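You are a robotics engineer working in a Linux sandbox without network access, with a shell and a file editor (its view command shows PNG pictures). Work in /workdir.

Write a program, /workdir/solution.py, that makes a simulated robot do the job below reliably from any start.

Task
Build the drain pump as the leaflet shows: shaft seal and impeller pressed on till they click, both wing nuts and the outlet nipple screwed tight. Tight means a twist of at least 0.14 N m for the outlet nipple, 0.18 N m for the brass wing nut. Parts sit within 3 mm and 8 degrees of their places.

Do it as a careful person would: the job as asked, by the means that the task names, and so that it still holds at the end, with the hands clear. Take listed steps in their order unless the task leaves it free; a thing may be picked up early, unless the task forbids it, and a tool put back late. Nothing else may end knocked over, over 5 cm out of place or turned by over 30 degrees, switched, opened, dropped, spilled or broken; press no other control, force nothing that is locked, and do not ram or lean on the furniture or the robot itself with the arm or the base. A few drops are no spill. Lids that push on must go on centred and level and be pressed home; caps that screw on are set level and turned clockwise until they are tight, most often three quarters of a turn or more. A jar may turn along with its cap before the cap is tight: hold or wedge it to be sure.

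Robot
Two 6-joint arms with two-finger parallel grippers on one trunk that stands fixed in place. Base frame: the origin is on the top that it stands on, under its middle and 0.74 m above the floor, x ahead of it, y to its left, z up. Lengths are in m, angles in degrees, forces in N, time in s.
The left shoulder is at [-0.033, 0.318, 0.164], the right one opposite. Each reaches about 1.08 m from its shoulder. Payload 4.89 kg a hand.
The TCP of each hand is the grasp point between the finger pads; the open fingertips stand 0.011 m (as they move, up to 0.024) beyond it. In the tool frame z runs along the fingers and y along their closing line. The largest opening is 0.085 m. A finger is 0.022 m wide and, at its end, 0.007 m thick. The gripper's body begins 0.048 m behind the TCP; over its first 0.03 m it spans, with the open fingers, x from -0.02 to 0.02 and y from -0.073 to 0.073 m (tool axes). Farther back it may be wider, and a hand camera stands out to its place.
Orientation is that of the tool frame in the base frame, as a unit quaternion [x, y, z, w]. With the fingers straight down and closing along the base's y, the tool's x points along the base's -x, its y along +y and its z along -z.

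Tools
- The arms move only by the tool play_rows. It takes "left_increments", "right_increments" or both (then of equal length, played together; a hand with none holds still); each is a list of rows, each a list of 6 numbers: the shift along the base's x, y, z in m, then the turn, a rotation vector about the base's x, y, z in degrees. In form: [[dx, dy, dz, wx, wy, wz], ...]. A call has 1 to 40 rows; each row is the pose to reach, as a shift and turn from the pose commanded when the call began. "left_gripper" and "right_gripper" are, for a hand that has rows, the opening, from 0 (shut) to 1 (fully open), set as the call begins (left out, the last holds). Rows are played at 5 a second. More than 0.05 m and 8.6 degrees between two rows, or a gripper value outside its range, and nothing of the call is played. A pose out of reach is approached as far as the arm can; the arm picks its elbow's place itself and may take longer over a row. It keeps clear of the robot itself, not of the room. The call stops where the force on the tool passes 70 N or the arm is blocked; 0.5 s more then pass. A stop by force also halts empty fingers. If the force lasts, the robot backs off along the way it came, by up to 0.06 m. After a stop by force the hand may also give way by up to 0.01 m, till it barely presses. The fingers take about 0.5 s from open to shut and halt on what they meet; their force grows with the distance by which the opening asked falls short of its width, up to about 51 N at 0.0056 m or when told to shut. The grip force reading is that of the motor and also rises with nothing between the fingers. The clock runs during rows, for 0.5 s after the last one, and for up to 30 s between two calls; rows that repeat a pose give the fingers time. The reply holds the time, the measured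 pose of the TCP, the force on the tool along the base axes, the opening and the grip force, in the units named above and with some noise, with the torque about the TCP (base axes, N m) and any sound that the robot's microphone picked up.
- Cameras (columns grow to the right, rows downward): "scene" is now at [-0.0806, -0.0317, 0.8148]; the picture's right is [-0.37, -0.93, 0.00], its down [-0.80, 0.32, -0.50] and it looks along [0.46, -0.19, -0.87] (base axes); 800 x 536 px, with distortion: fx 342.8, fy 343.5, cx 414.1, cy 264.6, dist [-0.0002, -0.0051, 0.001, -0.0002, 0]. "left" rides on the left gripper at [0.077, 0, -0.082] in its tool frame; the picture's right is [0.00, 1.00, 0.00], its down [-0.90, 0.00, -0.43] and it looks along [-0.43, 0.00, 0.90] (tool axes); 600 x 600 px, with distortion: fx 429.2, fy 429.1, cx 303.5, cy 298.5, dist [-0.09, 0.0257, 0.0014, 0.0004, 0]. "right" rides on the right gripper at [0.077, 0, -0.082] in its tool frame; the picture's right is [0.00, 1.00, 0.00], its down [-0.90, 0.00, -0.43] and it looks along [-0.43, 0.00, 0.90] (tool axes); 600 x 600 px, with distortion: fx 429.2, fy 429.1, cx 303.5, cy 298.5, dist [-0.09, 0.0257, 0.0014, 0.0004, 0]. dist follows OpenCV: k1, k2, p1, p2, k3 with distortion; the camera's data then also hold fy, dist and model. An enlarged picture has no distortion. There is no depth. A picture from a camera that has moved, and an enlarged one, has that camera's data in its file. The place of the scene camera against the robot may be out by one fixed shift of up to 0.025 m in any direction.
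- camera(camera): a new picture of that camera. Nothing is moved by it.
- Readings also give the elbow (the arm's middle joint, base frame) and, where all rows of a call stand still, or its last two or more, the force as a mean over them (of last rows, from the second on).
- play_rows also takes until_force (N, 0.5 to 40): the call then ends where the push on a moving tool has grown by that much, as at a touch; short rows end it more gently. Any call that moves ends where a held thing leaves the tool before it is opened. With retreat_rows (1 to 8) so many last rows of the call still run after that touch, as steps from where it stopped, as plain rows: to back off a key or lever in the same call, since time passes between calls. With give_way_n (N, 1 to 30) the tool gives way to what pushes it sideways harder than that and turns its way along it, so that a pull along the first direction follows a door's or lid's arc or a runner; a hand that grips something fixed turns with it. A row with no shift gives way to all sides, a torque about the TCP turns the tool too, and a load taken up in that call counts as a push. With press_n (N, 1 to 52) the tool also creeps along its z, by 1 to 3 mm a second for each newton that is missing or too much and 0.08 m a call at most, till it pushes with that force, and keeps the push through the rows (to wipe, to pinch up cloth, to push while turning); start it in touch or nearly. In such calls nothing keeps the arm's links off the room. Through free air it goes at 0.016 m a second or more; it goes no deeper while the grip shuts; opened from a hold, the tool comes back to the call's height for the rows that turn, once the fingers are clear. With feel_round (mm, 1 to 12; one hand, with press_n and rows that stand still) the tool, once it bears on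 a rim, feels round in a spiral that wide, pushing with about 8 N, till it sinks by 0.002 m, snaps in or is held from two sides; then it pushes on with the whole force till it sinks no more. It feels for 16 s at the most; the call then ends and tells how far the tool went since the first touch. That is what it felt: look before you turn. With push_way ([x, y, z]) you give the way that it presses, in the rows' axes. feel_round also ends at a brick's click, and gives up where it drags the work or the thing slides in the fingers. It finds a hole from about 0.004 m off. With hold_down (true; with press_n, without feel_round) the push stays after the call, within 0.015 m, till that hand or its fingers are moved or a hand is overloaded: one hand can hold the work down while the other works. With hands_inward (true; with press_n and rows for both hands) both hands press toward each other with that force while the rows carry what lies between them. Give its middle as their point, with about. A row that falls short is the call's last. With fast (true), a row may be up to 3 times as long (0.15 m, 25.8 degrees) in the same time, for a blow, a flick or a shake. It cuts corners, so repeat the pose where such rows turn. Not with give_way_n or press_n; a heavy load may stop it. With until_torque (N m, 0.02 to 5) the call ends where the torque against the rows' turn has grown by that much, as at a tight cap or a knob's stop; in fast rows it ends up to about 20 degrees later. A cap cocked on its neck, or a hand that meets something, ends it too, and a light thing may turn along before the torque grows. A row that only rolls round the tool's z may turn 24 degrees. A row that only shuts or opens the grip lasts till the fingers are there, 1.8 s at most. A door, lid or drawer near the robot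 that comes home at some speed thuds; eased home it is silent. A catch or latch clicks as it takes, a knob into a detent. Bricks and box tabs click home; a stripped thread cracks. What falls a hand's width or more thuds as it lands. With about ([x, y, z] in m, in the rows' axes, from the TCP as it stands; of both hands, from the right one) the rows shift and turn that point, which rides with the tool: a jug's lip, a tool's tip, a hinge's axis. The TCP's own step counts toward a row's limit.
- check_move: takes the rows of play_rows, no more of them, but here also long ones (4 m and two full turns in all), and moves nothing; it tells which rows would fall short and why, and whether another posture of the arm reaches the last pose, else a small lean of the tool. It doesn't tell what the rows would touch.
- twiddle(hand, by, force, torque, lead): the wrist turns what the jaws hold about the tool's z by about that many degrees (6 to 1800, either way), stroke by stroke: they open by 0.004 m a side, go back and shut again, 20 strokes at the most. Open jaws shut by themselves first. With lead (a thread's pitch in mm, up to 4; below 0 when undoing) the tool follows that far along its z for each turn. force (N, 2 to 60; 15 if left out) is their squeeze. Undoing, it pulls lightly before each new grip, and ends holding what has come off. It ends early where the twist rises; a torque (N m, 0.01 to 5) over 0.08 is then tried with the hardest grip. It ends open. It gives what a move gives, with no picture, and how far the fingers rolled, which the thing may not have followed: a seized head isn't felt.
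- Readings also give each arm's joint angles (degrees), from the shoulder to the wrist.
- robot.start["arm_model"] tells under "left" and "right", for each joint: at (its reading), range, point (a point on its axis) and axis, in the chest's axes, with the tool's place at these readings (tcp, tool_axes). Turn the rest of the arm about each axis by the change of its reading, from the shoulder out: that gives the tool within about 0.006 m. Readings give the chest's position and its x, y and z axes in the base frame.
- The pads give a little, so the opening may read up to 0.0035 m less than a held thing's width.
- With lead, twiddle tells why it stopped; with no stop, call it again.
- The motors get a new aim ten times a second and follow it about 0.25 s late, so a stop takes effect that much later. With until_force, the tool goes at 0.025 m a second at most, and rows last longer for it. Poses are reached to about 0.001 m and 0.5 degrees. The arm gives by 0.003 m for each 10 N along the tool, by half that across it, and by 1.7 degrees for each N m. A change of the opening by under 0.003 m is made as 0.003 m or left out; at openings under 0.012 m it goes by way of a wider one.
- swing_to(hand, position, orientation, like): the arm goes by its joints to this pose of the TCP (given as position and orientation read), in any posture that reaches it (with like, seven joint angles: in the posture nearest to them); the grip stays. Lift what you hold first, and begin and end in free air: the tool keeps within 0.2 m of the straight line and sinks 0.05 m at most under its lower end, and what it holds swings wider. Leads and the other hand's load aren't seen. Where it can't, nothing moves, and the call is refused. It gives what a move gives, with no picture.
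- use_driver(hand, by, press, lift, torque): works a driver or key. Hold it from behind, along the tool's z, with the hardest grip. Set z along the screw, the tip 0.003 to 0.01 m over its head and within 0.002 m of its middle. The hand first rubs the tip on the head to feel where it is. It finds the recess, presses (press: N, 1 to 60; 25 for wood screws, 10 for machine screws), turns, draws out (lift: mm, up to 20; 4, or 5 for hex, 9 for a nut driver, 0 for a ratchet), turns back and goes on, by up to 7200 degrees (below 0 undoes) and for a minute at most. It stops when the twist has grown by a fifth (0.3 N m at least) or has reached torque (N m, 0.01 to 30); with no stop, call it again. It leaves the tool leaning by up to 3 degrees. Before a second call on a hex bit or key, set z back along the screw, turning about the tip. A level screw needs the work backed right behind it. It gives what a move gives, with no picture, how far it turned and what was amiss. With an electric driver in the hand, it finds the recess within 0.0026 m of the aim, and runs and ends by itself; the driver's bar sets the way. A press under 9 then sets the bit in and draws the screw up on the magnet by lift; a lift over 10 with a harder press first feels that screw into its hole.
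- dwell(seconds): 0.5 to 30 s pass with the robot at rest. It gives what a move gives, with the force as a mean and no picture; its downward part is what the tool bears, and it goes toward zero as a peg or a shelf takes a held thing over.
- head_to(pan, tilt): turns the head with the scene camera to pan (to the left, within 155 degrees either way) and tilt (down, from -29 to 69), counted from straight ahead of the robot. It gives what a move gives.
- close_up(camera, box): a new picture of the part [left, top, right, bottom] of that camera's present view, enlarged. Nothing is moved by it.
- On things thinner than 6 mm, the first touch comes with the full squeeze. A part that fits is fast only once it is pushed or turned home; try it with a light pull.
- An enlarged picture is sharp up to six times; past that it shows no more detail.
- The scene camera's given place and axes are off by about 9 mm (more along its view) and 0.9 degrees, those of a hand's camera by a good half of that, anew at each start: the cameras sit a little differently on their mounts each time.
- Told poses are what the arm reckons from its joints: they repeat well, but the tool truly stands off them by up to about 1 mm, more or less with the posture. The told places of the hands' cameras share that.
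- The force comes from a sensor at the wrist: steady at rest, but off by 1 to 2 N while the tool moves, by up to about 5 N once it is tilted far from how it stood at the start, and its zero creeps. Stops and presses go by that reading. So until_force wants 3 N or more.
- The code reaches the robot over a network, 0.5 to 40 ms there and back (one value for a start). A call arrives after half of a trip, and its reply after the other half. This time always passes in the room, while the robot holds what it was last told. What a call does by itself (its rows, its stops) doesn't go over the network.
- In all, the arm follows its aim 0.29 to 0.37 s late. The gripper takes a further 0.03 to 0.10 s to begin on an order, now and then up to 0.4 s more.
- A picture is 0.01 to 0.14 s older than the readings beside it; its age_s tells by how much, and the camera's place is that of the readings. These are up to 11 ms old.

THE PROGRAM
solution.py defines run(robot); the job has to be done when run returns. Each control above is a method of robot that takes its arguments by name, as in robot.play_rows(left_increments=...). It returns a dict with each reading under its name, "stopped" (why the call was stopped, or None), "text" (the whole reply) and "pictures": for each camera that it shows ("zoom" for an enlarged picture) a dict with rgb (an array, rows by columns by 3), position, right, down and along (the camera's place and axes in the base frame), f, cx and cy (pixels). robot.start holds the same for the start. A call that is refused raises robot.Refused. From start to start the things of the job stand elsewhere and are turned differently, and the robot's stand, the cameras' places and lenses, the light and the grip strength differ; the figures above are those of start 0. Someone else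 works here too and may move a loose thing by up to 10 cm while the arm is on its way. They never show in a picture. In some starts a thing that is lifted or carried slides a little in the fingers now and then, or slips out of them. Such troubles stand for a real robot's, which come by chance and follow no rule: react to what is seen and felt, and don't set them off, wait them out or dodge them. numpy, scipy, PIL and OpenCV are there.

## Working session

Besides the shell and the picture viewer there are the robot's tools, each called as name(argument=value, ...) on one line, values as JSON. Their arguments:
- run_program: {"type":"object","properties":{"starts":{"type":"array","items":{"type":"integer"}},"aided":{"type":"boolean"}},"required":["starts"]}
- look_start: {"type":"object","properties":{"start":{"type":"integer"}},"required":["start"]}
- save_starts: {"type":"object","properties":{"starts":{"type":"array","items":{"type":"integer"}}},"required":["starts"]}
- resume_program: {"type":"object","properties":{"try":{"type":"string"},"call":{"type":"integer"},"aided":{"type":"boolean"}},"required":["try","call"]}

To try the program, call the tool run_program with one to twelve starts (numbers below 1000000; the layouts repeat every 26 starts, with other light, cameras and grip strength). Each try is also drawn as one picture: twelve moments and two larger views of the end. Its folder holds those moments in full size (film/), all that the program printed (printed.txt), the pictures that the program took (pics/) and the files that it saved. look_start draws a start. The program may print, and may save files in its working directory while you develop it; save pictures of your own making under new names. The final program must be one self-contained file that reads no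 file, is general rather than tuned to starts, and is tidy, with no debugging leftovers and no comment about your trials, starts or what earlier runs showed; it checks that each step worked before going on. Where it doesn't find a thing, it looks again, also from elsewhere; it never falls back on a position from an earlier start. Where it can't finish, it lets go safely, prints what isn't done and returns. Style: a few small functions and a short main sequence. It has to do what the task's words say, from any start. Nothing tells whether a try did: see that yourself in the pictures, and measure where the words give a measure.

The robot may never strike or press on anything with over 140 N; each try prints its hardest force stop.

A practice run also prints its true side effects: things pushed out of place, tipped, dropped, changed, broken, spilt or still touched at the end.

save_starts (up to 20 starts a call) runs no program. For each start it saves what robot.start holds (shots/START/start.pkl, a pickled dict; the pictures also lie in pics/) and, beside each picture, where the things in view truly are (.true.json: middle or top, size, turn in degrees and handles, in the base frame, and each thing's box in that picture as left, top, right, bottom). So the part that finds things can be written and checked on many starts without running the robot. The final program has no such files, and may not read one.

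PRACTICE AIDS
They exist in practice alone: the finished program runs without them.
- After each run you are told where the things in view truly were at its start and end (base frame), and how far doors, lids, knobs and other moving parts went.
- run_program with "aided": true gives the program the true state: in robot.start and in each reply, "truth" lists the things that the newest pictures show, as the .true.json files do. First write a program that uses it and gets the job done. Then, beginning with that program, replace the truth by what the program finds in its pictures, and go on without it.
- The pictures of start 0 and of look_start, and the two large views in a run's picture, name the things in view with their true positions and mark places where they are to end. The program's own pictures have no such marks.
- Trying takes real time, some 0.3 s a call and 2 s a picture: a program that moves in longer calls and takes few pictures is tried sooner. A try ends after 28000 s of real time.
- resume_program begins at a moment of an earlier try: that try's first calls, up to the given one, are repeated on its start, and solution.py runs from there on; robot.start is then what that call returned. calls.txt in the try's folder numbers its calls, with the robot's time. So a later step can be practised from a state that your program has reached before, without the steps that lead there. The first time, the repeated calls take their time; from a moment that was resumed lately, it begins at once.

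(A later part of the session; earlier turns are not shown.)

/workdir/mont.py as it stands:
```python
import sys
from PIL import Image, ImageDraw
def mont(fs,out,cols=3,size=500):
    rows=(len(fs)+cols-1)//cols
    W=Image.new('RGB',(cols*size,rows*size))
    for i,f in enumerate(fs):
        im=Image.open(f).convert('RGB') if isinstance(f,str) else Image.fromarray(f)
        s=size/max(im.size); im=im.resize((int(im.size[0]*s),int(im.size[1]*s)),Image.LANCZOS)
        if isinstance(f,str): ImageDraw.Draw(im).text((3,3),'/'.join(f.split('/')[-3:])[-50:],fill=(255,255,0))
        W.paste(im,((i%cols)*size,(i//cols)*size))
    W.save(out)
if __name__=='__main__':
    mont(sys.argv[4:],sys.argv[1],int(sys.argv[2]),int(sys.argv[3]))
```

run_program(starts=[51,52,53,54,55,56,57,58,59,60,61,62])

```text
start 51: the program ran to its end; ended at 1195 s after 783 calls; force stops 0; side effects: none; picture: runs/036_start51/film.png
truly, at the start (base frame, m): drain pump motor middle [0.218, -0.371, 0.056], turned -124.0 degrees; sealing ring middle [0.238, -0.126, 0.022], turned -47.0 degrees; pump housing middle [0.689, -0.463, 0.029], turned 92.0 degrees; check ball middle [0.11, 0.014, 0.008], turned -169.0 degrees; shaft seal middle [0.3, -0.51, 0.006], turned -123.0 degrees; impeller middle [0.009, -0.31, 0.007], turned 113.0 degrees; brass wing nut middle [0.45, -0.584, 0.009], turned -6.0 degrees; brass wing nut middle [0.579, -0.561, 0.009], turned -8.0 degrees; outlet nipple middle [0.388, -0.522, 0.02], turned 83.0 degrees; leaflet middle [0.478, -0.103, 0.133], turned -43.0 degrees; small parts board middle [0.258, -0.148, 0.01], turned -47.0 degrees
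truly, at the end (base frame, m): drain pump motor middle [0.353, -0.359, 0.056], turned -125.0 degrees; sealing ring middle [0.354, -0.359, 0.068], turned -32.0 degrees; pump housing middle [0.336, -0.347, 0.1], turned -125.0 degrees; check ball middle [0.308, -0.329, 0.103], turned -40.0 degrees; impeller middle [0.353, -0.359, 0.091], turned -65.0 degrees; brass wing nut middle [0.383, -0.317, 0.112], turned -102.0 degrees; brass wing nut middle [0.324, -0.402, 0.112], turned 43.0 degrees; outlet nipple middle [0.308, -0.328, 0.123], turned 17.0 degrees; small parts board middle [0.258, -0.148, 0.01], turned -47.0 degrees; leaflet middle [0.478, -0.103, 0.133], turned -43.0 degrees
END t=1195 pics=190 cpu=63 ['9:the nut sits askew in the fingers', '10:the nut is not on its thread', '13:the nut is not on its thread', '13:the nut is not on its thread', '13:the nut is not on its thread', '13:the nut is not on its thread', '13:the nut is not on its thread']

start 52: the program ran to its end; ended at 977 s after 644 calls; force stops 0; side effects: none; picture: runs/036_start52/film.png
truly, at the start (base frame, m): drain pump motor middle [0.347, -0.405, 0.056], turned 48.0 degrees; sealing ring middle [0.135, -0.104, 0.022], turned -50.0 degrees; pump housing middle [0.654, -0.367, 0.029], turned 154.0 degrees; check ball middle [0.304, -0.151, 0.008], turned -94.0 degrees; shaft seal middle [0.081, -0.051, 0.006], turned 116.0 degrees; impeller middle [0.126, -0.32, 0.007], turned -23.0 degrees; brass wing nut middle [0.522, -0.42, 0.009], turned 57.0 degrees; brass wing nut middle [0.478, -0.576, 0.009], turned 113.0 degrees; outlet nipple middle [0.273, -0.267, 0.02], turned -44.0 degrees; leaflet middle [0.411, -0.037, 0.133], turned -43.0 degrees
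truly, at the end (base frame, m): drain pump motor middle [0.348, -0.407, 0.056], turned 47.0 degrees; sealing ring middle [0.347, -0.406, 0.068], turned 146.0 degrees; pump housing middle [0.363, -0.422, 0.1], turned 47.0 degrees; check ball middle [0.389, -0.445, 0.103], turned 144.0 degrees; impeller middle [0.348, -0.407, 0.091], turned -62.0 degrees; brass wing nut middle [0.313, -0.445, 0.112], turned 111.0 degrees; brass wing nut middle [0.383, -0.368, 0.112], turned -67.0 degrees; outlet nipple middle [0.389, -0.445, 0.123], turned 152.0 degrees
END t=977 pics=149 cpu=51

start 53: the program ran to its end; ended at 1011 s after 650 calls; force stops 0; side effects: none; picture: runs/036_start53/film.png
truly, at the start (base frame, m): drain pump motor middle [0.337, -0.413, 0.056], turned 113.0 degrees; sealing ring middle [0.08, -0.119, 0.022], turned -26.0 degrees; pump housing middle [0.659, -0.447, 0.029], turned 126.0 degrees; check ball middle [0.164, 0.02, 0.008], turned -65.0 degrees; shaft seal middle [0.333, -0.198, 0.006], turned 156.0 degrees; impeller middle [0.163, -0.252, 0.007], turned 117.0 degrees; brass wing nut middle [0.406, -0.61, 0.009], turned -123.0 degrees; brass wing nut middle [0.471, -0.57, 0.009], turned -33.0 degrees; outlet nipple middle [0.256, -0.313, 0.02], turned -124.0 degrees; leaflet middle [0.477, -0.11, 0.133], turned -44.0 degrees; small parts board middle [0.107, -0.132, 0.01], turned -26.0 degrees
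truly, at the end (base frame, m): drain pump motor middle [0.341, -0.412, 0.056], turned 115.0 degrees; sealing ring middle [0.341, -0.412, 0.068], turned 23.0 degrees; pump housing middle [0.36, -0.404, 0.1], turned 115.0 degrees; shaft seal middle [0.341, -0.412, 0.077], turned 30.0 degrees; impeller middle [0.341, -0.412, 0.091], turned 46.0 degrees; brass wing nut middle [0.319, -0.365, 0.112], turned -58.0 degrees; brass wing nut middle [0.362, -0.459, 0.112], turned 118.0 degrees; outlet nipple middle [0.391, -0.389, 0.123], turned 50.0 degrees; leaflet middle [0.477, -0.11, 0.133], turned -44.0 degrees
END t=1011 pics=154 cpu=63 ['9:the nut was not under the hand', '9:the nut was not where it had been seen']

start 54: the program ran to its end; ended at 975 s after 662 calls; force stops 0; side effects: none; picture: runs/036_start54/film.png
truly, at the start (base frame, m): drain pump motor middle [0.311, -0.342, 0.056], turned -43.0 degrees; sealing ring middle [0.185, -0.013, 0.022], turned -44.0 degrees; pump housing middle [0.516, -0.481, 0.029], turned -7.0 degrees; check ball middle [0.069, -0.277, 0.008], turned 179.0 degrees; shaft seal middle [0.016, -0.224, 0.006], turned -21.0 degrees; impeller middle [0.186, -0.253, 0.007], turned 117.0 degrees; brass wing nut middle [0.569, -0.633, 0.009], turned 1.0 degrees; brass wing nut middle [0.324, -0.48, 0.009], turned 155.0 degrees; leaflet middle [0.504, -0.166, 0.133], turned -47.0 degrees; small parts board middle [0.207, -0.034, 0.01], turned -44.0 degrees
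truly, at the end (base frame, m): drain pump motor middle [0.308, -0.344, 0.056], turned -44.0 degrees; sealing ring middle [0.308, -0.344, 0.068], turned 45.0 degrees; pump housing middle [0.293, -0.359, 0.1], turned -44.0 degrees; impeller middle [0.308, -0.344, 0.091], turned -34.0 degrees; brass wing nut middle [0.27, -0.308, 0.112], turned 153.0 degrees; brass wing nut middle [0.345, -0.38, 0.112], turned 117.0 degrees; outlet nipple middle [0.269, -0.383, 0.123], turned -78.0 degrees; leaflet middle [0.504, -0.166, 0.133], turned -47.0 degrees
END t=976 pics=158 cpu=49 ['9:there is no room for the fingers round the nut']

start 55: the program ran to its end; ended at 1115 s after 697 calls; force stops 0; side effects: none; picture: runs/036_start55/film.png
truly, at the start (base frame, m): drain pump motor middle [0.257, -0.524, 0.056], turned -168.0 degrees; sealing ring middle [0.16, -0.153, 0.022], turned -57.0 degrees; pump housing middle [0.647, -0.383, 0.029], turned -148.0 degrees; check ball middle [0.101, -0.111, 0.008], turned -120.0 degrees; shaft seal middle [0.293, -0.372, 0.006], turned -63.0 degrees; impeller middle [0.255, -0.271, 0.007], turned 143.0 degrees; brass wing nut middle [0.365, -0.333, 0.009], turned 168.0 degrees; brass wing nut middle [0.373, -0.474, 0.009], turned -39.0 degrees; outlet nipple middle [0.53, -0.514, 0.02], turned -137.0 degrees; leaflet middle [0.408, -0.092, 0.133], turned -42.0 degrees; small parts board middle [0.176, -0.179, 0.01], turned -57.0 degrees
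truly, at the end (base frame, m): drain pump motor middle [0.141, 0.182, 0.056], turned -34.0 degrees; sealing ring middle [0.141, 0.182, 0.068], turned -131.0 degrees; pump housing middle [0.129, 0.165, 0.1], turned -34.0 degrees; check ball middle [0.109, 0.136, 0.103], turned -10.0 degrees; shaft seal middle [0.141, 0.182, 0.077], turned 55.0 degrees; impeller middle [0.141, 0.182, 0.091], turned 116.0 degrees; brass wing nut middle [0.097, 0.211, 0.112], turned 46.0 degrees; brass wing nut middle [0.184, 0.153, 0.112], turned -155.0 degrees; outlet nipple middle [0.11, 0.136, 0.123], turned -26.0 degrees; folded green shorts middle [-0.277, 0.287, 0.008], turned -46.0 degrees; leaflet middle [0.408, -0.092, 0.133], turned -42.0 degrees; small parts board middle [0.176, -0.179, 0.01], turned -57.0 degrees
END t=1115 pics=162 cpu=68 ['3:the seal does not go down to its seat']

start 56: the program ran to its end; ended at 578 s after 366 calls; force stops 0; side effects: none; picture: runs/036_start56/film.png
truly, at the start (base frame, m): drain pump motor middle [0.216, 0.003, 0.056], turned 109.0 degrees; sealing ring middle [-0.047, -0.217, 0.022], turned 86.0 degrees; pump housing middle [0.008, 0.147, 0.029], turned -113.0 degrees; check ball middle [0.139, -0.119, 0.008], turned -85.0 degrees; shaft seal middle [0.132, 0.116, 0.006], turned 4.0 degrees; impeller middle [0.078, -0.182, 0.007], turned 168.0 degrees; brass wing nut middle [0.03, 0.284, 0.009], turned -79.0 degrees; brass wing nut middle [0.194, 0.14, 0.009], turned 52.0 degrees; outlet nipple middle [0.126, 0.213, 0.02], turned 129.0 degrees
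truly, at the end (base frame, m): drain pump motor middle [0.215, 0.001, 0.056], turned 110.0 degrees; check ball middle [0.139, -0.119, 0.008], turned -85.0 degrees; brass wing nut middle [0.03, 0.284, 0.009], turned -79.0 degrees; outlet nipple middle [0.126, 0.213, 0.02], turned 129.0 degrees; leaflet middle [-0.181, 0.113, 0.133], turned 90.0 degrees
Gave up: the right arm was held up on its way. Not done: start the second wing nut; run the second wing nut down; tighten the wing nuts; put the ball in; start the nipple; run the nipple down; tighten END t=578 pics=104 cpu=59 ['11:the left hand did not get where it should', '11:the right arm was held up on its way', '11:the right arm was held up on its way', '11:the right arm was held up on its way', '11:the right arm was held up on its way', '11:the right arm was held up on its way', '11:the right arm was held up on its way', '11:the right arm was held up on its way']

start 57: the program ran to its end; ended at 1104 s after 714 calls; force stops 0; side effects: none; picture: runs/036_start57/film.png
truly, at the start (base frame, m): drain pump motor middle [0.297, -0.376, 0.056], turned 29.0 degrees; sealing ring middle [0.095, -0.2, 0.022], turned -53.0 degrees; pump housing middle [0.596, -0.571, 0.029], turned -98.0 degrees; check ball middle [0.263, -0.133, 0.008], turned 177.0 degrees; shaft seal middle [0.3, -0.031, 0.006], turned -131.0 degrees; impeller middle [0.197, -0.31, 0.007], turned -18.0 degrees; brass wing nut middle [0.414, -0.417, 0.009], turned -97.0 degrees; brass wing nut middle [0.453, -0.465, 0.009], turned 49.0 degrees; outlet nipple middle [0.405, -0.303, 0.02], turned -75.0 degrees; leaflet middle [0.517, -0.182, 0.133], turned -40.0 degrees
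truly, at the end (base frame, m): drain pump motor middle [0.229, 0.118, 0.056], turned -152.0 degrees; sealing ring middle [0.229, 0.117, 0.068], turned -141.0 degrees; pump housing middle [0.219, 0.136, 0.1], turned -152.0 degrees; check ball middle [0.203, 0.166, 0.103], turned 109.0 degrees; shaft seal middle [0.229, 0.118, 0.077], turned -85.0 degrees; impeller middle [0.229, 0.118, 0.091], turned 78.0 degrees; brass wing nut middle [0.275, 0.142, 0.112], turned -156.0 degrees; brass wing nut middle [0.183, 0.093, 0.112], turned 12.0 degrees; outlet nipple middle [0.203, 0.167, 0.123], turned -25.0 degrees
END t=1104 pics=170 cpu=67 ['3:the seal does not go down to its seat', '5:the impeller was not under the hand', '5:the impeller was not where it had been seen']

start 58: the program ran to its end; ended at 974 s after 635 calls; force stops 0; side effects: none; picture: runs/036_start58/film.png
truly, at the start (base frame, m): drain pump motor middle [0.298, -0.252, 0.056], turned 129.0 degrees; sealing ring middle [0.151, -0.085, 0.022], turned -45.0 degrees; pump housing middle [0.711, -0.508, 0.029], turned -88.0 degrees; check ball middle [0.247, -0.077, 0.008], turned -33.0 degrees; shaft seal middle [0.202, 0.013, 0.006], turned -78.0 degrees; impeller middle [0.001, -0.205, 0.007], turned -4.0 degrees; brass wing nut middle [0.487, -0.549, 0.009], turned 145.0 degrees; brass wing nut middle [0.527, -0.389, 0.009], turned -164.0 degrees; outlet nipple middle [0.339, -0.408, 0.02], turned -74.0 degrees; leaflet middle [0.456, -0.09, 0.133], turned -42.0 degrees; small parts board middle [0.172, -0.106, 0.01], turned -45.0 degrees
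truly, at the end (base frame, m): drain pump motor middle [0.301, -0.25, 0.056], turned 129.0 degrees; sealing ring middle [0.301, -0.25, 0.068], turned -148.0 degrees; pump housing middle [0.318, -0.237, 0.1], turned 129.0 degrees; check ball middle [0.344, -0.215, 0.103], turned -75.0 degrees; impeller middle [0.301, -0.25, 0.091], turned 179.0 degrees; brass wing nut middle [0.268, -0.21, 0.112], turned 3.0 degrees; brass wing nut middle [0.334, -0.29, 0.112], turned -32.0 degrees; outlet nipple middle [0.345, -0.215, 0.123], turned 72.0 degrees; leaflet middle [0.456, -0.09, 0.133], turned -42.0 degrees; small parts board middle [0.172, -0.106, 0.01], turned -45.0 degrees
END t=974 pics=147 cpu=53 ['8:the housing slipped from the fingers', '8:the housing slipped from the fingers']

start 59: the program ran to its end; ended at 887 s after 588 calls; force stops 0; side effects: none; picture: runs/036_start59/film.png
truly, at the start (base frame, m): drain pump motor middle [0.347, -0.416, 0.056], turned 39.0 degrees; sealing ring middle [0.101, -0.072, 0.022], turned -54.0 degrees; pump housing middle [0.517, -0.526, 0.029], turned -18.0 degrees; check ball middle [0.221, -0.182, 0.008], turned 40.0 degrees; shaft seal middle [0.182, 0.022, 0.006], turned -175.0 degrees; impeller middle [0.324, -0.279, 0.007], turned 58.0 degrees; brass wing nut middle [0.473, -0.371, 0.009], turned 158.0 degrees; brass wing nut middle [0.405, -0.65, 0.009], turned 130.0 degrees; outlet nipple middle [0.373, -0.572, 0.02], turned -144.0 degrees; leaflet middle [0.478, -0.133, 0.133], turned -41.0 degrees
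truly, at the end (base frame, m): drain pump motor middle [0.348, -0.42, 0.056], turned 39.0 degrees; sealing ring middle [0.348, -0.42, 0.069], turned 119.0 degrees; pump housing middle [0.361, -0.437, 0.1], turned 39.0 degrees; check ball middle [0.382, -0.464, 0.103], turned -25.0 degrees; impeller middle [0.348, -0.42, 0.091], turned 39.0 degrees; brass wing nut middle [0.307, -0.453, 0.112], turned -59.0 degrees; brass wing nut middle [0.388, -0.387, 0.112], turned -42.0 degrees; outlet nipple middle [0.382, -0.464, 0.123], turned -125.0 degrees; leaflet middle [0.478, -0.133, 0.133], turned -41.0 degrees
END t=887 pics=135 cpu=48

start 60: the program ran to its end; ended at 1184 s after 701 calls; force stops 0; side effects: none; picture: runs/036_start60/film.png
truly, at the start (base frame, m): drain pump motor middle [0.173, -0.295, 0.056], turned -38.0 degrees; sealing ring middle [0.16, -0.012, 0.022], turned -48.0 degrees; pump housing middle [0.564, -0.693, 0.029], turned -89.0 degrees; check ball middle [0.283, -0.208, 0.008], turned 155.0 degrees; impeller middle [0.377, -0.263, 0.007], turned -51.0 degrees; outlet nipple middle [0.471, -0.394, 0.02], turned 142.0 degrees; leaflet middle [0.466, -0.087, 0.133], turned -43.0 degrees; small parts board middle [0.18, -0.035, 0.01], turned -48.0 degrees
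truly, at the end (base frame, m): drain pump motor middle [0.201, 0.18, 0.056], turned -38.0 degrees; sealing ring middle [0.201, 0.18, 0.068], turned -125.0 degrees; pump housing middle [0.188, 0.164, 0.1], turned -38.0 degrees; check ball middle [0.167, 0.137, 0.103], turned 173.0 degrees; impeller middle [0.201, 0.18, 0.091], turned 23.0 degrees; brass wing nut middle [0.242, 0.148, 0.112], turned -168.0 degrees; brass wing nut middle [0.16, 0.212, 0.112], turned 42.0 degrees; outlet nipple middle [0.167, 0.137, 0.123], turned -82.0 degrees; small parts board middle [0.18, -0.035, 0.01], turned -48.0 degrees; leaflet middle [0.47, -0.083, 0.133], turned -44.0 degrees
END t=1184 pics=176 cpu=105

start 61: the program ran to its end; ended at 911 s after 635 calls; force stops 0; side effects: none; picture: runs/036_start61/film.png
truly, at the start (base frame, m): drain pump motor middle [0.327, -0.36, 0.056], turned 132.0 degrees; sealing ring middle [0.132, -0.04, 0.022], turned -19.0 degrees; pump housing middle [0.71, -0.49, 0.029], turned 93.0 degrees; check ball middle [0.049, -0.068, 0.008], turned -82.0 degrees; shaft seal middle [0.287, -0.169, 0.006], turned 108.0 degrees; impeller middle [0.258, -0.231, 0.007], turned 89.0 degrees; brass wing nut middle [0.483, -0.417, 0.009], turned -117.0 degrees; brass wing nut middle [0.544, -0.496, 0.009], turned 58.0 degrees; outlet nipple middle [0.456, -0.352, 0.02], turned -52.0 degrees; leaflet middle [0.516, -0.179, 0.133], turned -47.0 degrees; small parts board middle [0.16, -0.05, 0.01], turned -19.0 degrees
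truly, at the end (base frame, m): drain pump motor middle [0.327, -0.359, 0.056], turned 132.0 degrees; pump housing middle [0.342, -0.345, 0.1], turned 132.0 degrees; shaft seal middle [0.327, -0.359, 0.077], turned -27.0 degrees; impeller middle [0.327, -0.359, 0.091], turned 22.0 degrees; brass wing nut middle [0.362, -0.398, 0.112], turned -40.0 degrees; brass wing nut middle [0.292, -0.321, 0.112], turned -52.0 degrees; outlet nipple middle [0.368, -0.321, 0.123], turned -95.0 degrees; leaflet middle [0.516, -0.179, 0.133], turned -47.0 degrees
END t=911 pics=151 cpu=55 ['3:the seal was not under the hand', '3:the seal was not where it had been seen']

start 62: the program ran to its end; ended at 1165 s after 775 calls; force stops 0; side effects: none; picture: runs/036_start62/film.png
truly, at the start (base frame, m): drain pump motor middle [0.197, 0.079, 0.056], turned -93.0 degrees; sealing ring middle [-0.034, -0.263, 0.022], turned 53.0 degrees; pump housing middle [0.167, 0.303, 0.029], turned -104.0 degrees; check ball middle [0.105, -0.037, 0.008], turned -38.0 degrees; shaft seal middle [0.273, -0.132, 0.006], turned 167.0 degrees; impeller middle [0.174, -0.097, 0.007], turned 59.0 degrees; brass wing nut middle [0.044, 0.282, 0.009], turned 162.0 degrees; outlet nipple middle [0.067, 0.127, 0.02], turned -49.0 degrees
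truly, at the end (base frame, m): drain pump motor middle [0.196, 0.079, 0.056], turned -93.0 degrees; sealing ring middle [0.196, 0.079, 0.068], turned -7.0 degrees; pump housing middle [0.175, 0.08, 0.1], turned -93.0 degrees; check ball middle [0.141, 0.083, 0.103], turned -76.0 degrees; impeller middle [0.196, 0.079, 0.091], turned 178.0 degrees; brass wing nut middle [0.198, 0.131, 0.112], turned 41.0 degrees; brass wing nut middle [0.193, 0.027, 0.112], turned -163.0 degrees; outlet nipple middle [0.14, 0.082, 0.123], turned 61.0 degrees; leaflet middle [-0.174, 0.079, 0.133], turned 85.0 degrees
END t=1165 pics=189 cpu=61 ['3:the seal does not go down to its seat', '8:the housing sits askew in the fingers']
```

```bash
cd /workdir
for s in 55 57 62; do echo == $s; grep -n -B16 -A1 "TROUBLE the seal does not" runs/036_start$s/log.txt | cut -c1-190; done
```

```text
== 55
48-   track seal True (439.5 -389.3 0.0 | -60.5 lean 0.0) share 0.93 o014_seal
49-   track seal True (439.5 -389.4 0.0 | -60.5 lean 0.0) share 0.86 o015_seal
50-  r:reach_rou #77 t=144 (440.4 -389.8 30.4 | 149.8 lean 0.5) w=33.5 g=0 F=[ 1.1 -0.4 -0.4] T=[0.04 0.17 0.02]  
51-  r:reach_rou #78 t=145 (440.5 -389.7 27.3 | 149.8 lean 0.3) w=33.5 g=0 F=[ 0.7  0.  -0.2] T=[-0.01  0.09  0.  ]  
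52-  r:take    #80 t=148 (440.2 -389.7 52.6 | 149.8 lean 0.3) w=18.7 g=13 F=[ 0.5  0.5 -1.5] T=[-0.08  0.08 -0.01]  
53-   holds seal True (440.7 -390.0 22.2 | -60.2 lean 0.0) share 0.72 o016_held hold (-0.5 -0.3 30.4 | -150.0 lean 0.3)
54-   holds seal True (139.8 179.9 126.0 | -173.6 lean 0.0) share 0.78 o017_held hold (-0.7 -0.7 30.6 | -150.0 lean 0.4)
55-   track motor True (140.4 180.7 0.0 | -33.5 lean 0.0) share 0.91 o018_pump
56-  r:line_up #89 t=165 (140.7 181.6 132.1 | 36.4 lean 0.3) w=18.7 g=12 F=[ 1.4 -0.3 -0.7] T=[0.04 0.22 0.02]  
57-   holds seal True (140.0 181.2 101.2 | -173.6 lean 0.0) share 0.77 o019_held hold (-0.7 -0.3 30.9 | -150.0 lean 0.3)
58-   track motor True (140.3 181.0 0.0 | -33.6 lean 0.0) share 0.94 o020_pump
59-  r:line_up #93 t=166 (141.4 181.7 127.1 | 36.4 lean 0.3) w=18.7 g=13 F=[ 1.1  0.2 -0.3] T=[-0.04  0.16  0.01]  
60-  r:lower   #94 t=168 (141.7 181.7 120.8 | 36.4 lean 0.3) w=18.7 g=13 F=[ 0.9 -0.2  0.1] T=[0.05 0.12 0.02] stopped in row 5 (right hand): the force on the tool changed by as much as was 
61-  r:sink    #95 t=171 (141.4 181.5 114.8 | 36.4 lean 0.3) w=18.5 g=10 F=[1.2 0.4 0.5] T=[0.01 0.15 0.01] stopped in row 4 (right hand): it sank and bears again, or is held from two sides;
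62-  r:sink    #96 t=172 (141.3 181.5 117.8 | 36.4 lean 0.3) w=18.5 g=11 F=[ 0.9 -0.2 -1.7] T=[0.02 0.11 0.  ]  
63-  r:lower   #97 t=174 (141.2 181.6 114.7 | 36.4 lean 0.3) w=18.5 g=10 F=[ 1.4 -0.4  0.4] T=[0.05 0.21 0.01] stopped in row 4 (right hand): the force on the tool changed by as much as was 
64:TROUBLE the seal does not go down to its seat ['lay_on_shaft', 'sink']
65-   holds seal False (439.7 -390.0 15.8 | -53.5 lean 0.7) share 0.16 o021_held hold (-0.7 -0.3 30.9 | -150.0 lean 0.3)
== 57
37-   track seal True (299.7 -31.5 0.0 | -0.0 lean 0.0) share 0.94 o010_seal
38-   track seal True (299.7 -31.5 0.0 | 0.0 lean 0.0) share 0.65 o011_seal
39-  r:reach_rou #52 t=93 (300.0 -31.3 30.3 | 165.1 lean 0.4) w=34.3 g=0 F=[0.1 0.4 0.9] T=[-0.05  0.01  0.01]  
40-  r:reach_rou #53 t=94 (299.8 -31.3 27.3 | 165.1 lean 0.4) w=34.3 g=0 F=[0.2 0.3 0.4] T=[-0.04  0.05  0.02]  
41-  r:take    #55 t=97 (299.7 -31.4 52.5 | 164.6 lean 0.5) w=18.1 g=6 F=[-0.1 -0.1 -0.1] T=[ 0.01 -0.02 -0.03]  
42-   holds seal True (300.4 -31.1 25.4 | -0.4 lean 0.0) share 0.71 o012_held hold (-0.7 -0.3 27.1 | 165.0 lean 0.5)
43-   holds seal True (230.6 119.6 126.1 | -11.3 lean 0.0) share 0.75 o013_held hold (-0.9 0.0 27.3 | 165.0 lean 0.3)
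44-   track motor True (230.4 119.8 0.0 | -151.8 lean 0.0) share 0.94 o014_pump
45-  r:line_up #62 t=104 (229.8 119.3 128.7 | 153.1 lean 0.4) w=18.1 g=6 F=[0.2 0.8 0.3] T=[-0.12  0.04  0.01]  
46-   holds seal True (231.2 119.1 100.1 | -11.9 lean 0.0) share 0.86 o015_held hold (-1.4 -0.1 28.6 | 165.0 lean 0.4)
47-   track motor True (230.3 120.0 0.0 | -151.8 lean 0.0) share 0.92 o016_pump
48-  r:line_up #66 t=105 (228.8 120.8 124.5 | 153.1 lean 0.4) w=18.1 g=6 F=[ 0.1 -0.1 -0.2] T=[0.02 0.02 0.01]  
49-  r:lower   #67 t=106 (229.1 120.9 119.4 | 153.1 lean 0.4) w=18.4 g=8 F=[0.1 0.5 0.6] T=[-0.09  0.02  0.  ] stopped in row 5 (right hand): the force on the tool changed by as much as was 
50-  r:sink    #68 t=109 (229.8 120.3 106.5 | 153.1 lean 0.4) w=18.4 g=12 F=[ 0.9 -0.1  1.1] T=[0.04 0.08 0.  ] stopped in row 4 (right hand): it sank and bears again, or is held from two si
51-  r:sink    #69 t=110 (229.9 120.4 109.3 | 153.1 lean 0.4) w=18.4 g=12 F=[ 0.3 -0.1  0. ] T=[ 0.02  0.06 -0.02]  
52-  r:lower   #70 t=112 (229.9 120.0 106.6 | 153.1 lean 0.4) w=18.4 g=13 F=[ 0.  -0.4  0.3] T=[ 0.05  0.02 -0.01] stopped in row 4 (right hand): the force on the tool changed by as much as 
53:TROUBLE the seal does not go down to its seat ['lay_on_shaft', 'sink']
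54-   holds seal True (229.8 -60.3 27.4 | -41.8 lean 1.8) share 0.56 o017_held hold (-2.6 -0.1 27.7 | 164.9 lean 2.0)
== 62
26-   track seal True (272.8 -131.3 0.0 | -0.0 lean 0.0) share 0.89 o003_seal
27-   track seal True (272.8 -131.2 0.0 | -0.0 lean 0.0) share 0.89 o004_seal
28-  r:reach_rou #41 t=78 (273.1 -130.9 30.6 | 75.0 lean 0.5) w=34.4 g=0 F=[ 0.3 -0.1  0.4] T=[0.02 0.07 0.03]  
29-  r:reach_rou #42 t=79 (272.9 -130.9 27.6 | 75.1 lean 0.4) w=34.4 g=0 F=[0.  0.  0.2] T=[0.   0.   0.04]  
30-  r:take    #44 t=82 (272.9 -131.1 52.5 | 75.1 lean 0.5) w=18.7 g=10 F=[ 0.   0.2 -0.4] T=[-0.04  0.01  0.01]  
31-   holds seal True (272.8 -132.0 25.5 | 0.1 lean 0.0) share 0.59 o005_held hold (0.1 0.9 27.0 | 75.0 lean 0.5)
32-   holds seal True (197.0 79.4 125.5 | -3.6 lean 0.0) share 0.63 o006_held hold (0.2 1.0 27.4 | 75.0 lean 0.5)
33-   track motor True (196.6 79.3 0.0 | -93.7 lean 0.0) share 0.89 o007_pump
34-  r:line_up #50 t=87 (197.0 79.8 128.8 | 71.4 lean 0.5) w=18.7 g=10 F=[0.  0.2 0.1] T=[-0.01  0.    0.02]  
35-   holds seal True (196.7 78.6 101.5 | -3.6 lean 0.0) share 0.59 o008_held hold (0.3 1.3 27.3 | 75.0 lean 0.5)
36-   track motor True (196.5 79.3 0.0 | -93.7 lean 0.0) share 0.90 o009_pump
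37-  r:line_up #54 t=89 (196.4 81.0 123.7 | 71.4 lean 0.5) w=18.7 g=10 F=[0.1 0.  0.1] T=[0.01 0.01 0.02]  
38-  r:lower   #55 t=90 (195.9 80.9 119.4 | 71.4 lean 0.5) w=19.6 g=13 F=[-0.1 -0.1  0.2] T=[ 0.04 -0.01  0.04] stopped in row 4 (right hand): the force on the tool changed by as much as was
39-  r:sink    #56 t=93 (196.5 80.2 108.4 | 71.3 lean 0.3) w=20.0 g=14 F=[0.3 0.7 0.1] T=[ 0.05 -0.08  0.04] stopped in row 4 (right hand): it sank and bears again, or is held from two sides
40-  r:sink    #57 t=94 (196.6 80.1 111.9 | 71.3 lean 0.3) w=20.0 g=13 F=[-0.1  0.   0. ] T=[ 0.02 -0.03  0.03]  
41-  r:lower   #58 t=95 (196.6 79.9 108.4 | 71.3 lean 0.3) w=20.0 g=13 F=[0.2 0.1 0.2] T=[ 0.03 -0.02  0.03] stopped in row 4 (right hand): the force on the tool changed by as much as was as
42:TROUBLE the seal does not go down to its seat ['lay_on_shaft', 'sink']
43-   holds seal True (260.2 -119.7 27.5 | -3.8 lean 4.5) share 0.66 o010_held hold (-0.4 -0.8 26.6 | 75.0 lean 4.2)
```

```bash
cd /workdir; awk '/^STEP 11/,0' runs/036_start56/log.txt | cut -c1-330 | head -50; ls runs/036_start56 | head -5; ls runs/036_start56/pics | wc -l
```

```text
STEP 11 start the second wing nut call 284 t=448 cpu=40
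   track nut True (29.8 283.6 0.0 | -80.8 lean 0.0) share 0.74 o057_nut
   track nut True (29.7 283.6 0.0 | -79.6 lean 0.0) share 0.68 o058_nut
  l:reach_rou #294 t=470 (36.6 269.5 52.4 | -65.7 lean 24.0) w=28.1 g=0 F=[0.  0.3 0.6] T=[-0.06 -0.04  0.  ]  
  l:reach_rou #295 t=471 (36.6 269.5 52.4 | -65.7 lean 24.0) w=28.1 g=0 F=[-0.1  0.1  0.7] T=[-0.04 -0.04 -0.01]  
   MISS (31.9 278.9 28.4 | -64.6 lean 24.0) [ 52.1 -31.1 154.3  99.8  95.5 167.5] clock: 470.7
left_position: [0.0366, 0.2695, 0.0524]
left_orientation: [0.822, -0.531, -0.175, -0.113]
left_wrist_force: [-0.1, 0.1, 0.7]
left_ft_torque: [-0.04, -0.04, -0.01]
left_width: 0.0281
left_grip_force: 0.1
left_joint angles: [52.1, -31.1, 0.0, 154.3, 99.8, 95.5, 167.5]
left_elbow: [-0.0799, 0.589, 0.528]
right_position: [-0.0744, -0.1184, 0.4203]
right_orientation: [0.708, -0.706, 0.001, -0.001]
right_wrist
TROUBLE the left hand did not get where it should ['start_thread', 'fetch', 'make_handy', 'relocate', 'take', 'reach_round', 'expect', 'expect']
  r:free_hand #296 t=472 (-74.4 -118.4 420.3 | -89.8 lean 0.2) w=38.0 g=0 F=[ 0.2 -0.6  0. ] T=[ 0.08 -0.02  0.  ]  
  l:free_hand #297 t=475 (63.6 209.0 199.8 | -65.7 lean 24.0) w=28.1 g=0 F=[-0.6  0.1 -0.3] T=[ 0.01 -0.1  -0.04]  
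   track nut True (29.8 283.2 0.0 | -78.4 lean 0.0) share 0.80 o059_nut
TROUBLE the right arm was held up on its way ['start_thread', 'fetch', 'make_handy', 'relocate', 'take', 'go', 'travel', 'follow']
  r:free_hand #307 t=497 (47.0 203.4 199.7 | -78.4 lean 24.1) w=28.1 g=0 F=[ 0.5  0.4 -0.7] T=[0.01 0.05 0.02]  
  l:free_hand #308 t=498 (178.4 112.0 419.3 | 135.1 lean 0.3) w=28.1 g=0 F=[-0.1  0.3 -0.2] T=[-0.06  0.03  0.  ]  
   track nut True (29.8 283.4 0.0 | 99.4 lean 0.0) share 0.88 o060_nut
TROUBLE the right arm was held up on its way ['start_thread', 'fetch', 'make_handy', 'relocate', 'take', 'go', 'travel', 'follow']
  r:free_hand #316 t=509 (42.9 203.7 199.7 | -80.9 lean 24.0) w=28.1 g=0 F=[ 0.8 -0.3  0.1] T=[0.02 0.09 0.04]  
  l:free_hand #317 t=510 (178.4 112.0 419.4 | 135.1 lean 0.3) w=28.1 g=0 F=[ 0.   0.5 -0.7] T=[-0.1   0.02  0.01]  
   track nut True (29.7 283.3 0.0 | 99.4 lean 0.0) share 0.84 o061_nut
TROUBLE the right arm was held up on its way ['start_thread', 'fetch', 'make_handy', 'relocate', 'take', 'go', 'travel', 'follow']
  r:free_hand #325 t=522 (42.7 202.9 200.2 | -80.8 lean 24.0) w=28.1 g=0 F=[ 0.7  0.  -0.3] T=[-0.02  0.07  0.04]  
  l:free_hand #326 t=523 (178.4 112.0 419.3 | 135.1 lean 0.3) w=28.1 g=0 F=[-0.2  0.4 -0.5] T=[-0.07  0.    0.01]  
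   track nut True (29.7 283.1 0.0 | 100.7 lean 0.0) share 0.80 o062_nut
TROUBLE the right arm was held up on its way ['start_thread', 'fetch', 'make_handy', 'relocate', 'take', 'go', 'travel', 'follow']
  r:free_hand #334 t=534 (45.1 202.9 199.7 | -79.1 lean 23.9) w=28.1 g=0 F=[-0.2 -0.3 -0.1] T=[ 0.03 -0.05 -0.01]  
  l:free_hand #335 t=535 (178.4 112.0 419.3 | 135.1 lean 0.3) w=28.1 g=0 F=[ 0.2  0.2 -0.6] T=[-0.05  0.04  0.  ]  
   track nut True (29.7 283.6 0.0 | 99.1 lean 0.0) share 0.81 o063_nut
TROUBLE the right arm was held up on its way ['start_thread', 'fetch', 'make_handy', 'relocate', 'take', 'go', 'travel', 'follow']
  r:free_hand #343 t=547 (42.6 203.1 199.4 | -80.7 lean 24.0) w=28.1 g=0 F=[ 0.4 -0.2 -0.2] T=[0.05 0.05 0.03]  
  l:free_hand #344 t=548 (178.4 112.0 419.3 | 135.1 lean 0.3) w=28.1 g=0 F=[-0.1  1.  -0.6] T=[-0.16  0.01  0.  ]  
   track nut True (29.8 283.7 0.0 | 99.3 lean 0.0) share 0.86 o064_nut
TROUBLE the right arm was held up on its way ['start_thread', 'fetch', 'make_handy', 'relocate', 'take', 'go', 'travel', 'follow']
  r:free_hand #352 t=560 (42.9 204.1 200.0 | -80.7 lean 23.8) w=28.1 g=0 F=[0.4 0.3 0.3] T=[-0.07  0.03  0.03]  
  l:free_hand #353 t=561 (178.4 112.0 419.4 | 135.1 lean 0.3) w=28.1 g=0 F=[ 0.   0.8 -0.5] T=[-0.13  0.02 -0.01]  
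   track nut True (29.9 283.5 0.0 | 99.5 lean 0.0) share 0.86 o065_nut
TROUBLE the right arm was held up on its way ['start_thread', 'fetch', 'make_handy', 'relocate', 'take', 'go', 'travel', 'follow']
Gave up: the right arm was held up on its way. Not done: start the second wing nut; run the second wing nut down; tighten the wing nuts; put the ball in; start the nipple; run the nipple down; tighten the nipple.
  r:free_hand #361 t=572 (43.3 202.7 200.2 | -80.7 lean 23.8) w=28.1 g=0 F=[ 0.3 -0.1  0.2] T=[-0.02  0.02  0.  ]  
  l:free_hand #362 t=573 (178.4 112.0 419.4 | 135.1 lean 0.3) w=28.1 g=0 F=[ 0.   0.5 -0.7] T=[-0.08  0.02  0.  ]  
  r:free_hand #363 t=574 (43.2 202.8 200.2 | -80.7 lean 23.8) w=28.1 g=0 F=[0.8 0.  0. ] T=[-0.04  0.09  0.03]  
calls.txt
film
film.png
log.txt
o001_cal.jpg
214
```

```bash
cd /workdir; R=runs/036_start; python3 mont.py v/a.png 3 480 ${R}55/o016_held.jpg ${R}55/o017_held.jpg ${R}55/o019_held.jpg ${R}57/o012_held.jpg ${R}57/o013_held.jpg ${R}57/o015_held.jpg ${R}62/o005_held.jpg ${R}62/o006_held.jpg ${R}62/o008_held.jpg; for s in 35 36; do grep -h "holds seal" runs/0${s}_start*/log.txt | awk '{print $3,$(NF-9),$(NF-6),$(NF-5),$(NF-4),$NF}' | paste - - - | head -50; echo; done
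```

```text
True 0.76 (0.6 -0.5 26.9 0.2)	True 0.74 (0.5 -0.7 27.3 0.1)	True 0.76 (0.7 -0.9 27.4 0.1)
True 0.70 (0.2 -0.2 27.1 0.4)	True 0.66 (0.4 -0.4 27.4 0.2)	True 0.75 (0.5 -1.0 27.8 0.2)
True 0.69 (0.2 -0.1 30.5 12.3)	True 0.74 (-0.5 -0.3 30.5 12.0)	True 0.68 (-0.5 -0.3 27.6 0.1)
True 0.83 (-1.5 -0.8 28.0 0.1)	True 0.77 (-1.5 -1.4 29.0 0.1)	True 0.79 (0.2 -0.2 28.1 0.3)
True 0.88 (0.6 -1.2 29.1 0.5)	True 0.78 (0.6 -1.4 30.0 0.6)	True 0.68 (-0.1 -0.6 26.9 0.1)
True 0.71 (0.1 -0.8 27.2 0.2)	True 0.79 (0.2 -1.3 28.3 0.2)	True 0.72 (-0.2 -0.2 29.6 11.9)
True 0.87 (-0.4 -0.4 30.4 12.1)	True 0.59 (-1.2 0.1 27.8 1.2)	True 0.66 (-1.7 0.1 28.3 1.0)
True 0.70 (-2.0 -0.1 28.3 1.0)	True 0.75 (2.5 4.5 31.1 24.0)	True 0.89 (2.7 3.9 32.1 24.1)
True 0.70 (0.3 -0.9 27.0 0.2)	True 0.63 (0.3 -1.2 27.3 0.1)	True 0.67 (0.2 -2.2 27.9 1.5)
True 0.87 (0.0 -0.0 30.7 11.9)	True 0.80 (0.1 0.1 31.6 12.3)	True 0.63 (-0.4 -0.6 26.9 0.5)
False 0.14 (-0.0 -0.0 27.3 0.0)	True 0.58 (-1.5 -0.7 26.7 2.2)	True 0.59 (-2.0 -0.6 27.1 2.1)
True 0.60 (-0.5 -0.1 29.3 12.1)	True 0.73 (-0.9 -0.3 30.1 12.0)	True 0.55 (-0.4 0.0 27.7 0.3)
True 0.65 (-0.7 0.2 28.3 0.4)	True 0.66 (-0.9 -0.1 28.5 0.4)	True 0.71 (4.2 3.7 29.0 24.0)
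True 0.71 (4.1 4.0 28.6 23.7)	True 0.61 (-0.3 0.2 27.0 0.1)	True 0.69 (-0.4 0.3 27.6 0.2)
True 0.69 (-0.4 0.8 27.5 0.2)		

True 0.67 (-0.1 -0.5 29.3 12.1)	True 0.61 (-0.2 -0.3 30.2 12.1)	True 0.53 (-0.3 0.1 27.7 0.4)
True 0.62 (-0.3 0.7 28.7 0.5)	True 0.65 (-0.8 1.3 29.2 0.4)	True 0.64 (0.4 -0.1 29.3 11.9)
True 0.72 (0.6 -0.2 30.0 12.3)	True 0.75 (0.3 0.3 27.5 0.3)	True 0.75 (0.5 0.1 27.2 0.4)
True 0.72 (0.5 0.1 27.1 0.4)	True 0.61 (0.4 -0.7 26.7 0.2)	True 0.64 (0.6 -0.8 27.0 0.3)
True 0.65 (0.7 -1.6 27.8 1.4)	True 0.65 (4.7 2.7 29.4 23.9)	True 0.65 (4.9 2.8 29.5 24.1)
True 0.68 (0.5 0.2 25.9 0.4)	True 0.61 (0.8 0.0 27.4 0.5)	True 0.73 (1.0 -0.3 28.3 0.4)
True 0.88 (0.0 -0.3 30.2 11.9)	True 0.83 (-0.2 -0.2 30.5 11.8)	True 0.72 (-0.5 -0.3 30.4 0.3)
True 0.78 (-0.7 -0.7 30.6 0.4)	True 0.77 (-0.7 -0.3 30.9 0.3)	False 0.16 (-0.7 -0.3 30.9 0.3)
True 0.74 (-0.5 -0.6 27.4 0.2)	True 0.81 (-0.8 -0.6 28.6 0.2)	True 0.81 (-1.1 -0.5 29.0 0.1)
True 0.62 (0.3 0.0 27.4 0.4)	True 0.66 (0.5 0.2 28.0 0.2)	True 0.74 (0.9 0.5 28.6 0.3)
True 0.71 (-0.7 -0.3 27.1 0.5)	True 0.75 (-0.9 0.0 27.3 0.3)	True 0.86 (-1.4 -0.1 28.6 0.4)
True 0.56 (-2.6 -0.1 27.7 2.0)	True 0.75 (-0.6 0.5 26.6 0.5)	True 0.76 (-1.4 0.3 28.1 0.5)
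True 0.81 (-1.6 0.2 28.6 0.5)	True 0.72 (-0.9 -0.0 28.2 0.4)	True 0.68 (-1.2 -0.0 28.9 0.2)
True 0.58 (-1.3 -0.2 28.8 0.2)	True 0.75 (0.3 -0.7 27.4 0.4)	True 0.83 (0.6 -1.4 28.4 0.6)
True 0.81 (0.9 -1.9 28.9 0.6)	True 0.69 (2.8 10.1 27.9 37.1)	True 0.71 (2.7 10.1 28.1 36.8)
True 0.67 (1.0 0.3 28.1 0.1)	True 0.79 (2.0 0.5 28.4 1.2)	True 0.75 (2.2 0.5 28.9 1.2)
True 0.67 (-0.4 -0.5 28.4 0.3)	True 0.66 (-0.5 -1.2 28.1 0.3)	True 0.71 (-0.6 -1.4 28.7 0.3)
True 0.59 (0.1 0.9 27.0 0.5)	True 0.63 (0.2 1.0 27.4 0.5)	True 0.59 (0.3 1.3 27.3 0.5)
True 0.66 (-0.4 -0.8 26.6 4.2)	True 0.73 (0.4 0.7 27.2 0.4)	True 0.77 (0.2 0.7 27.4 0.2)
True 0.77 (0.4 0.9 27.4 0.2)		
```

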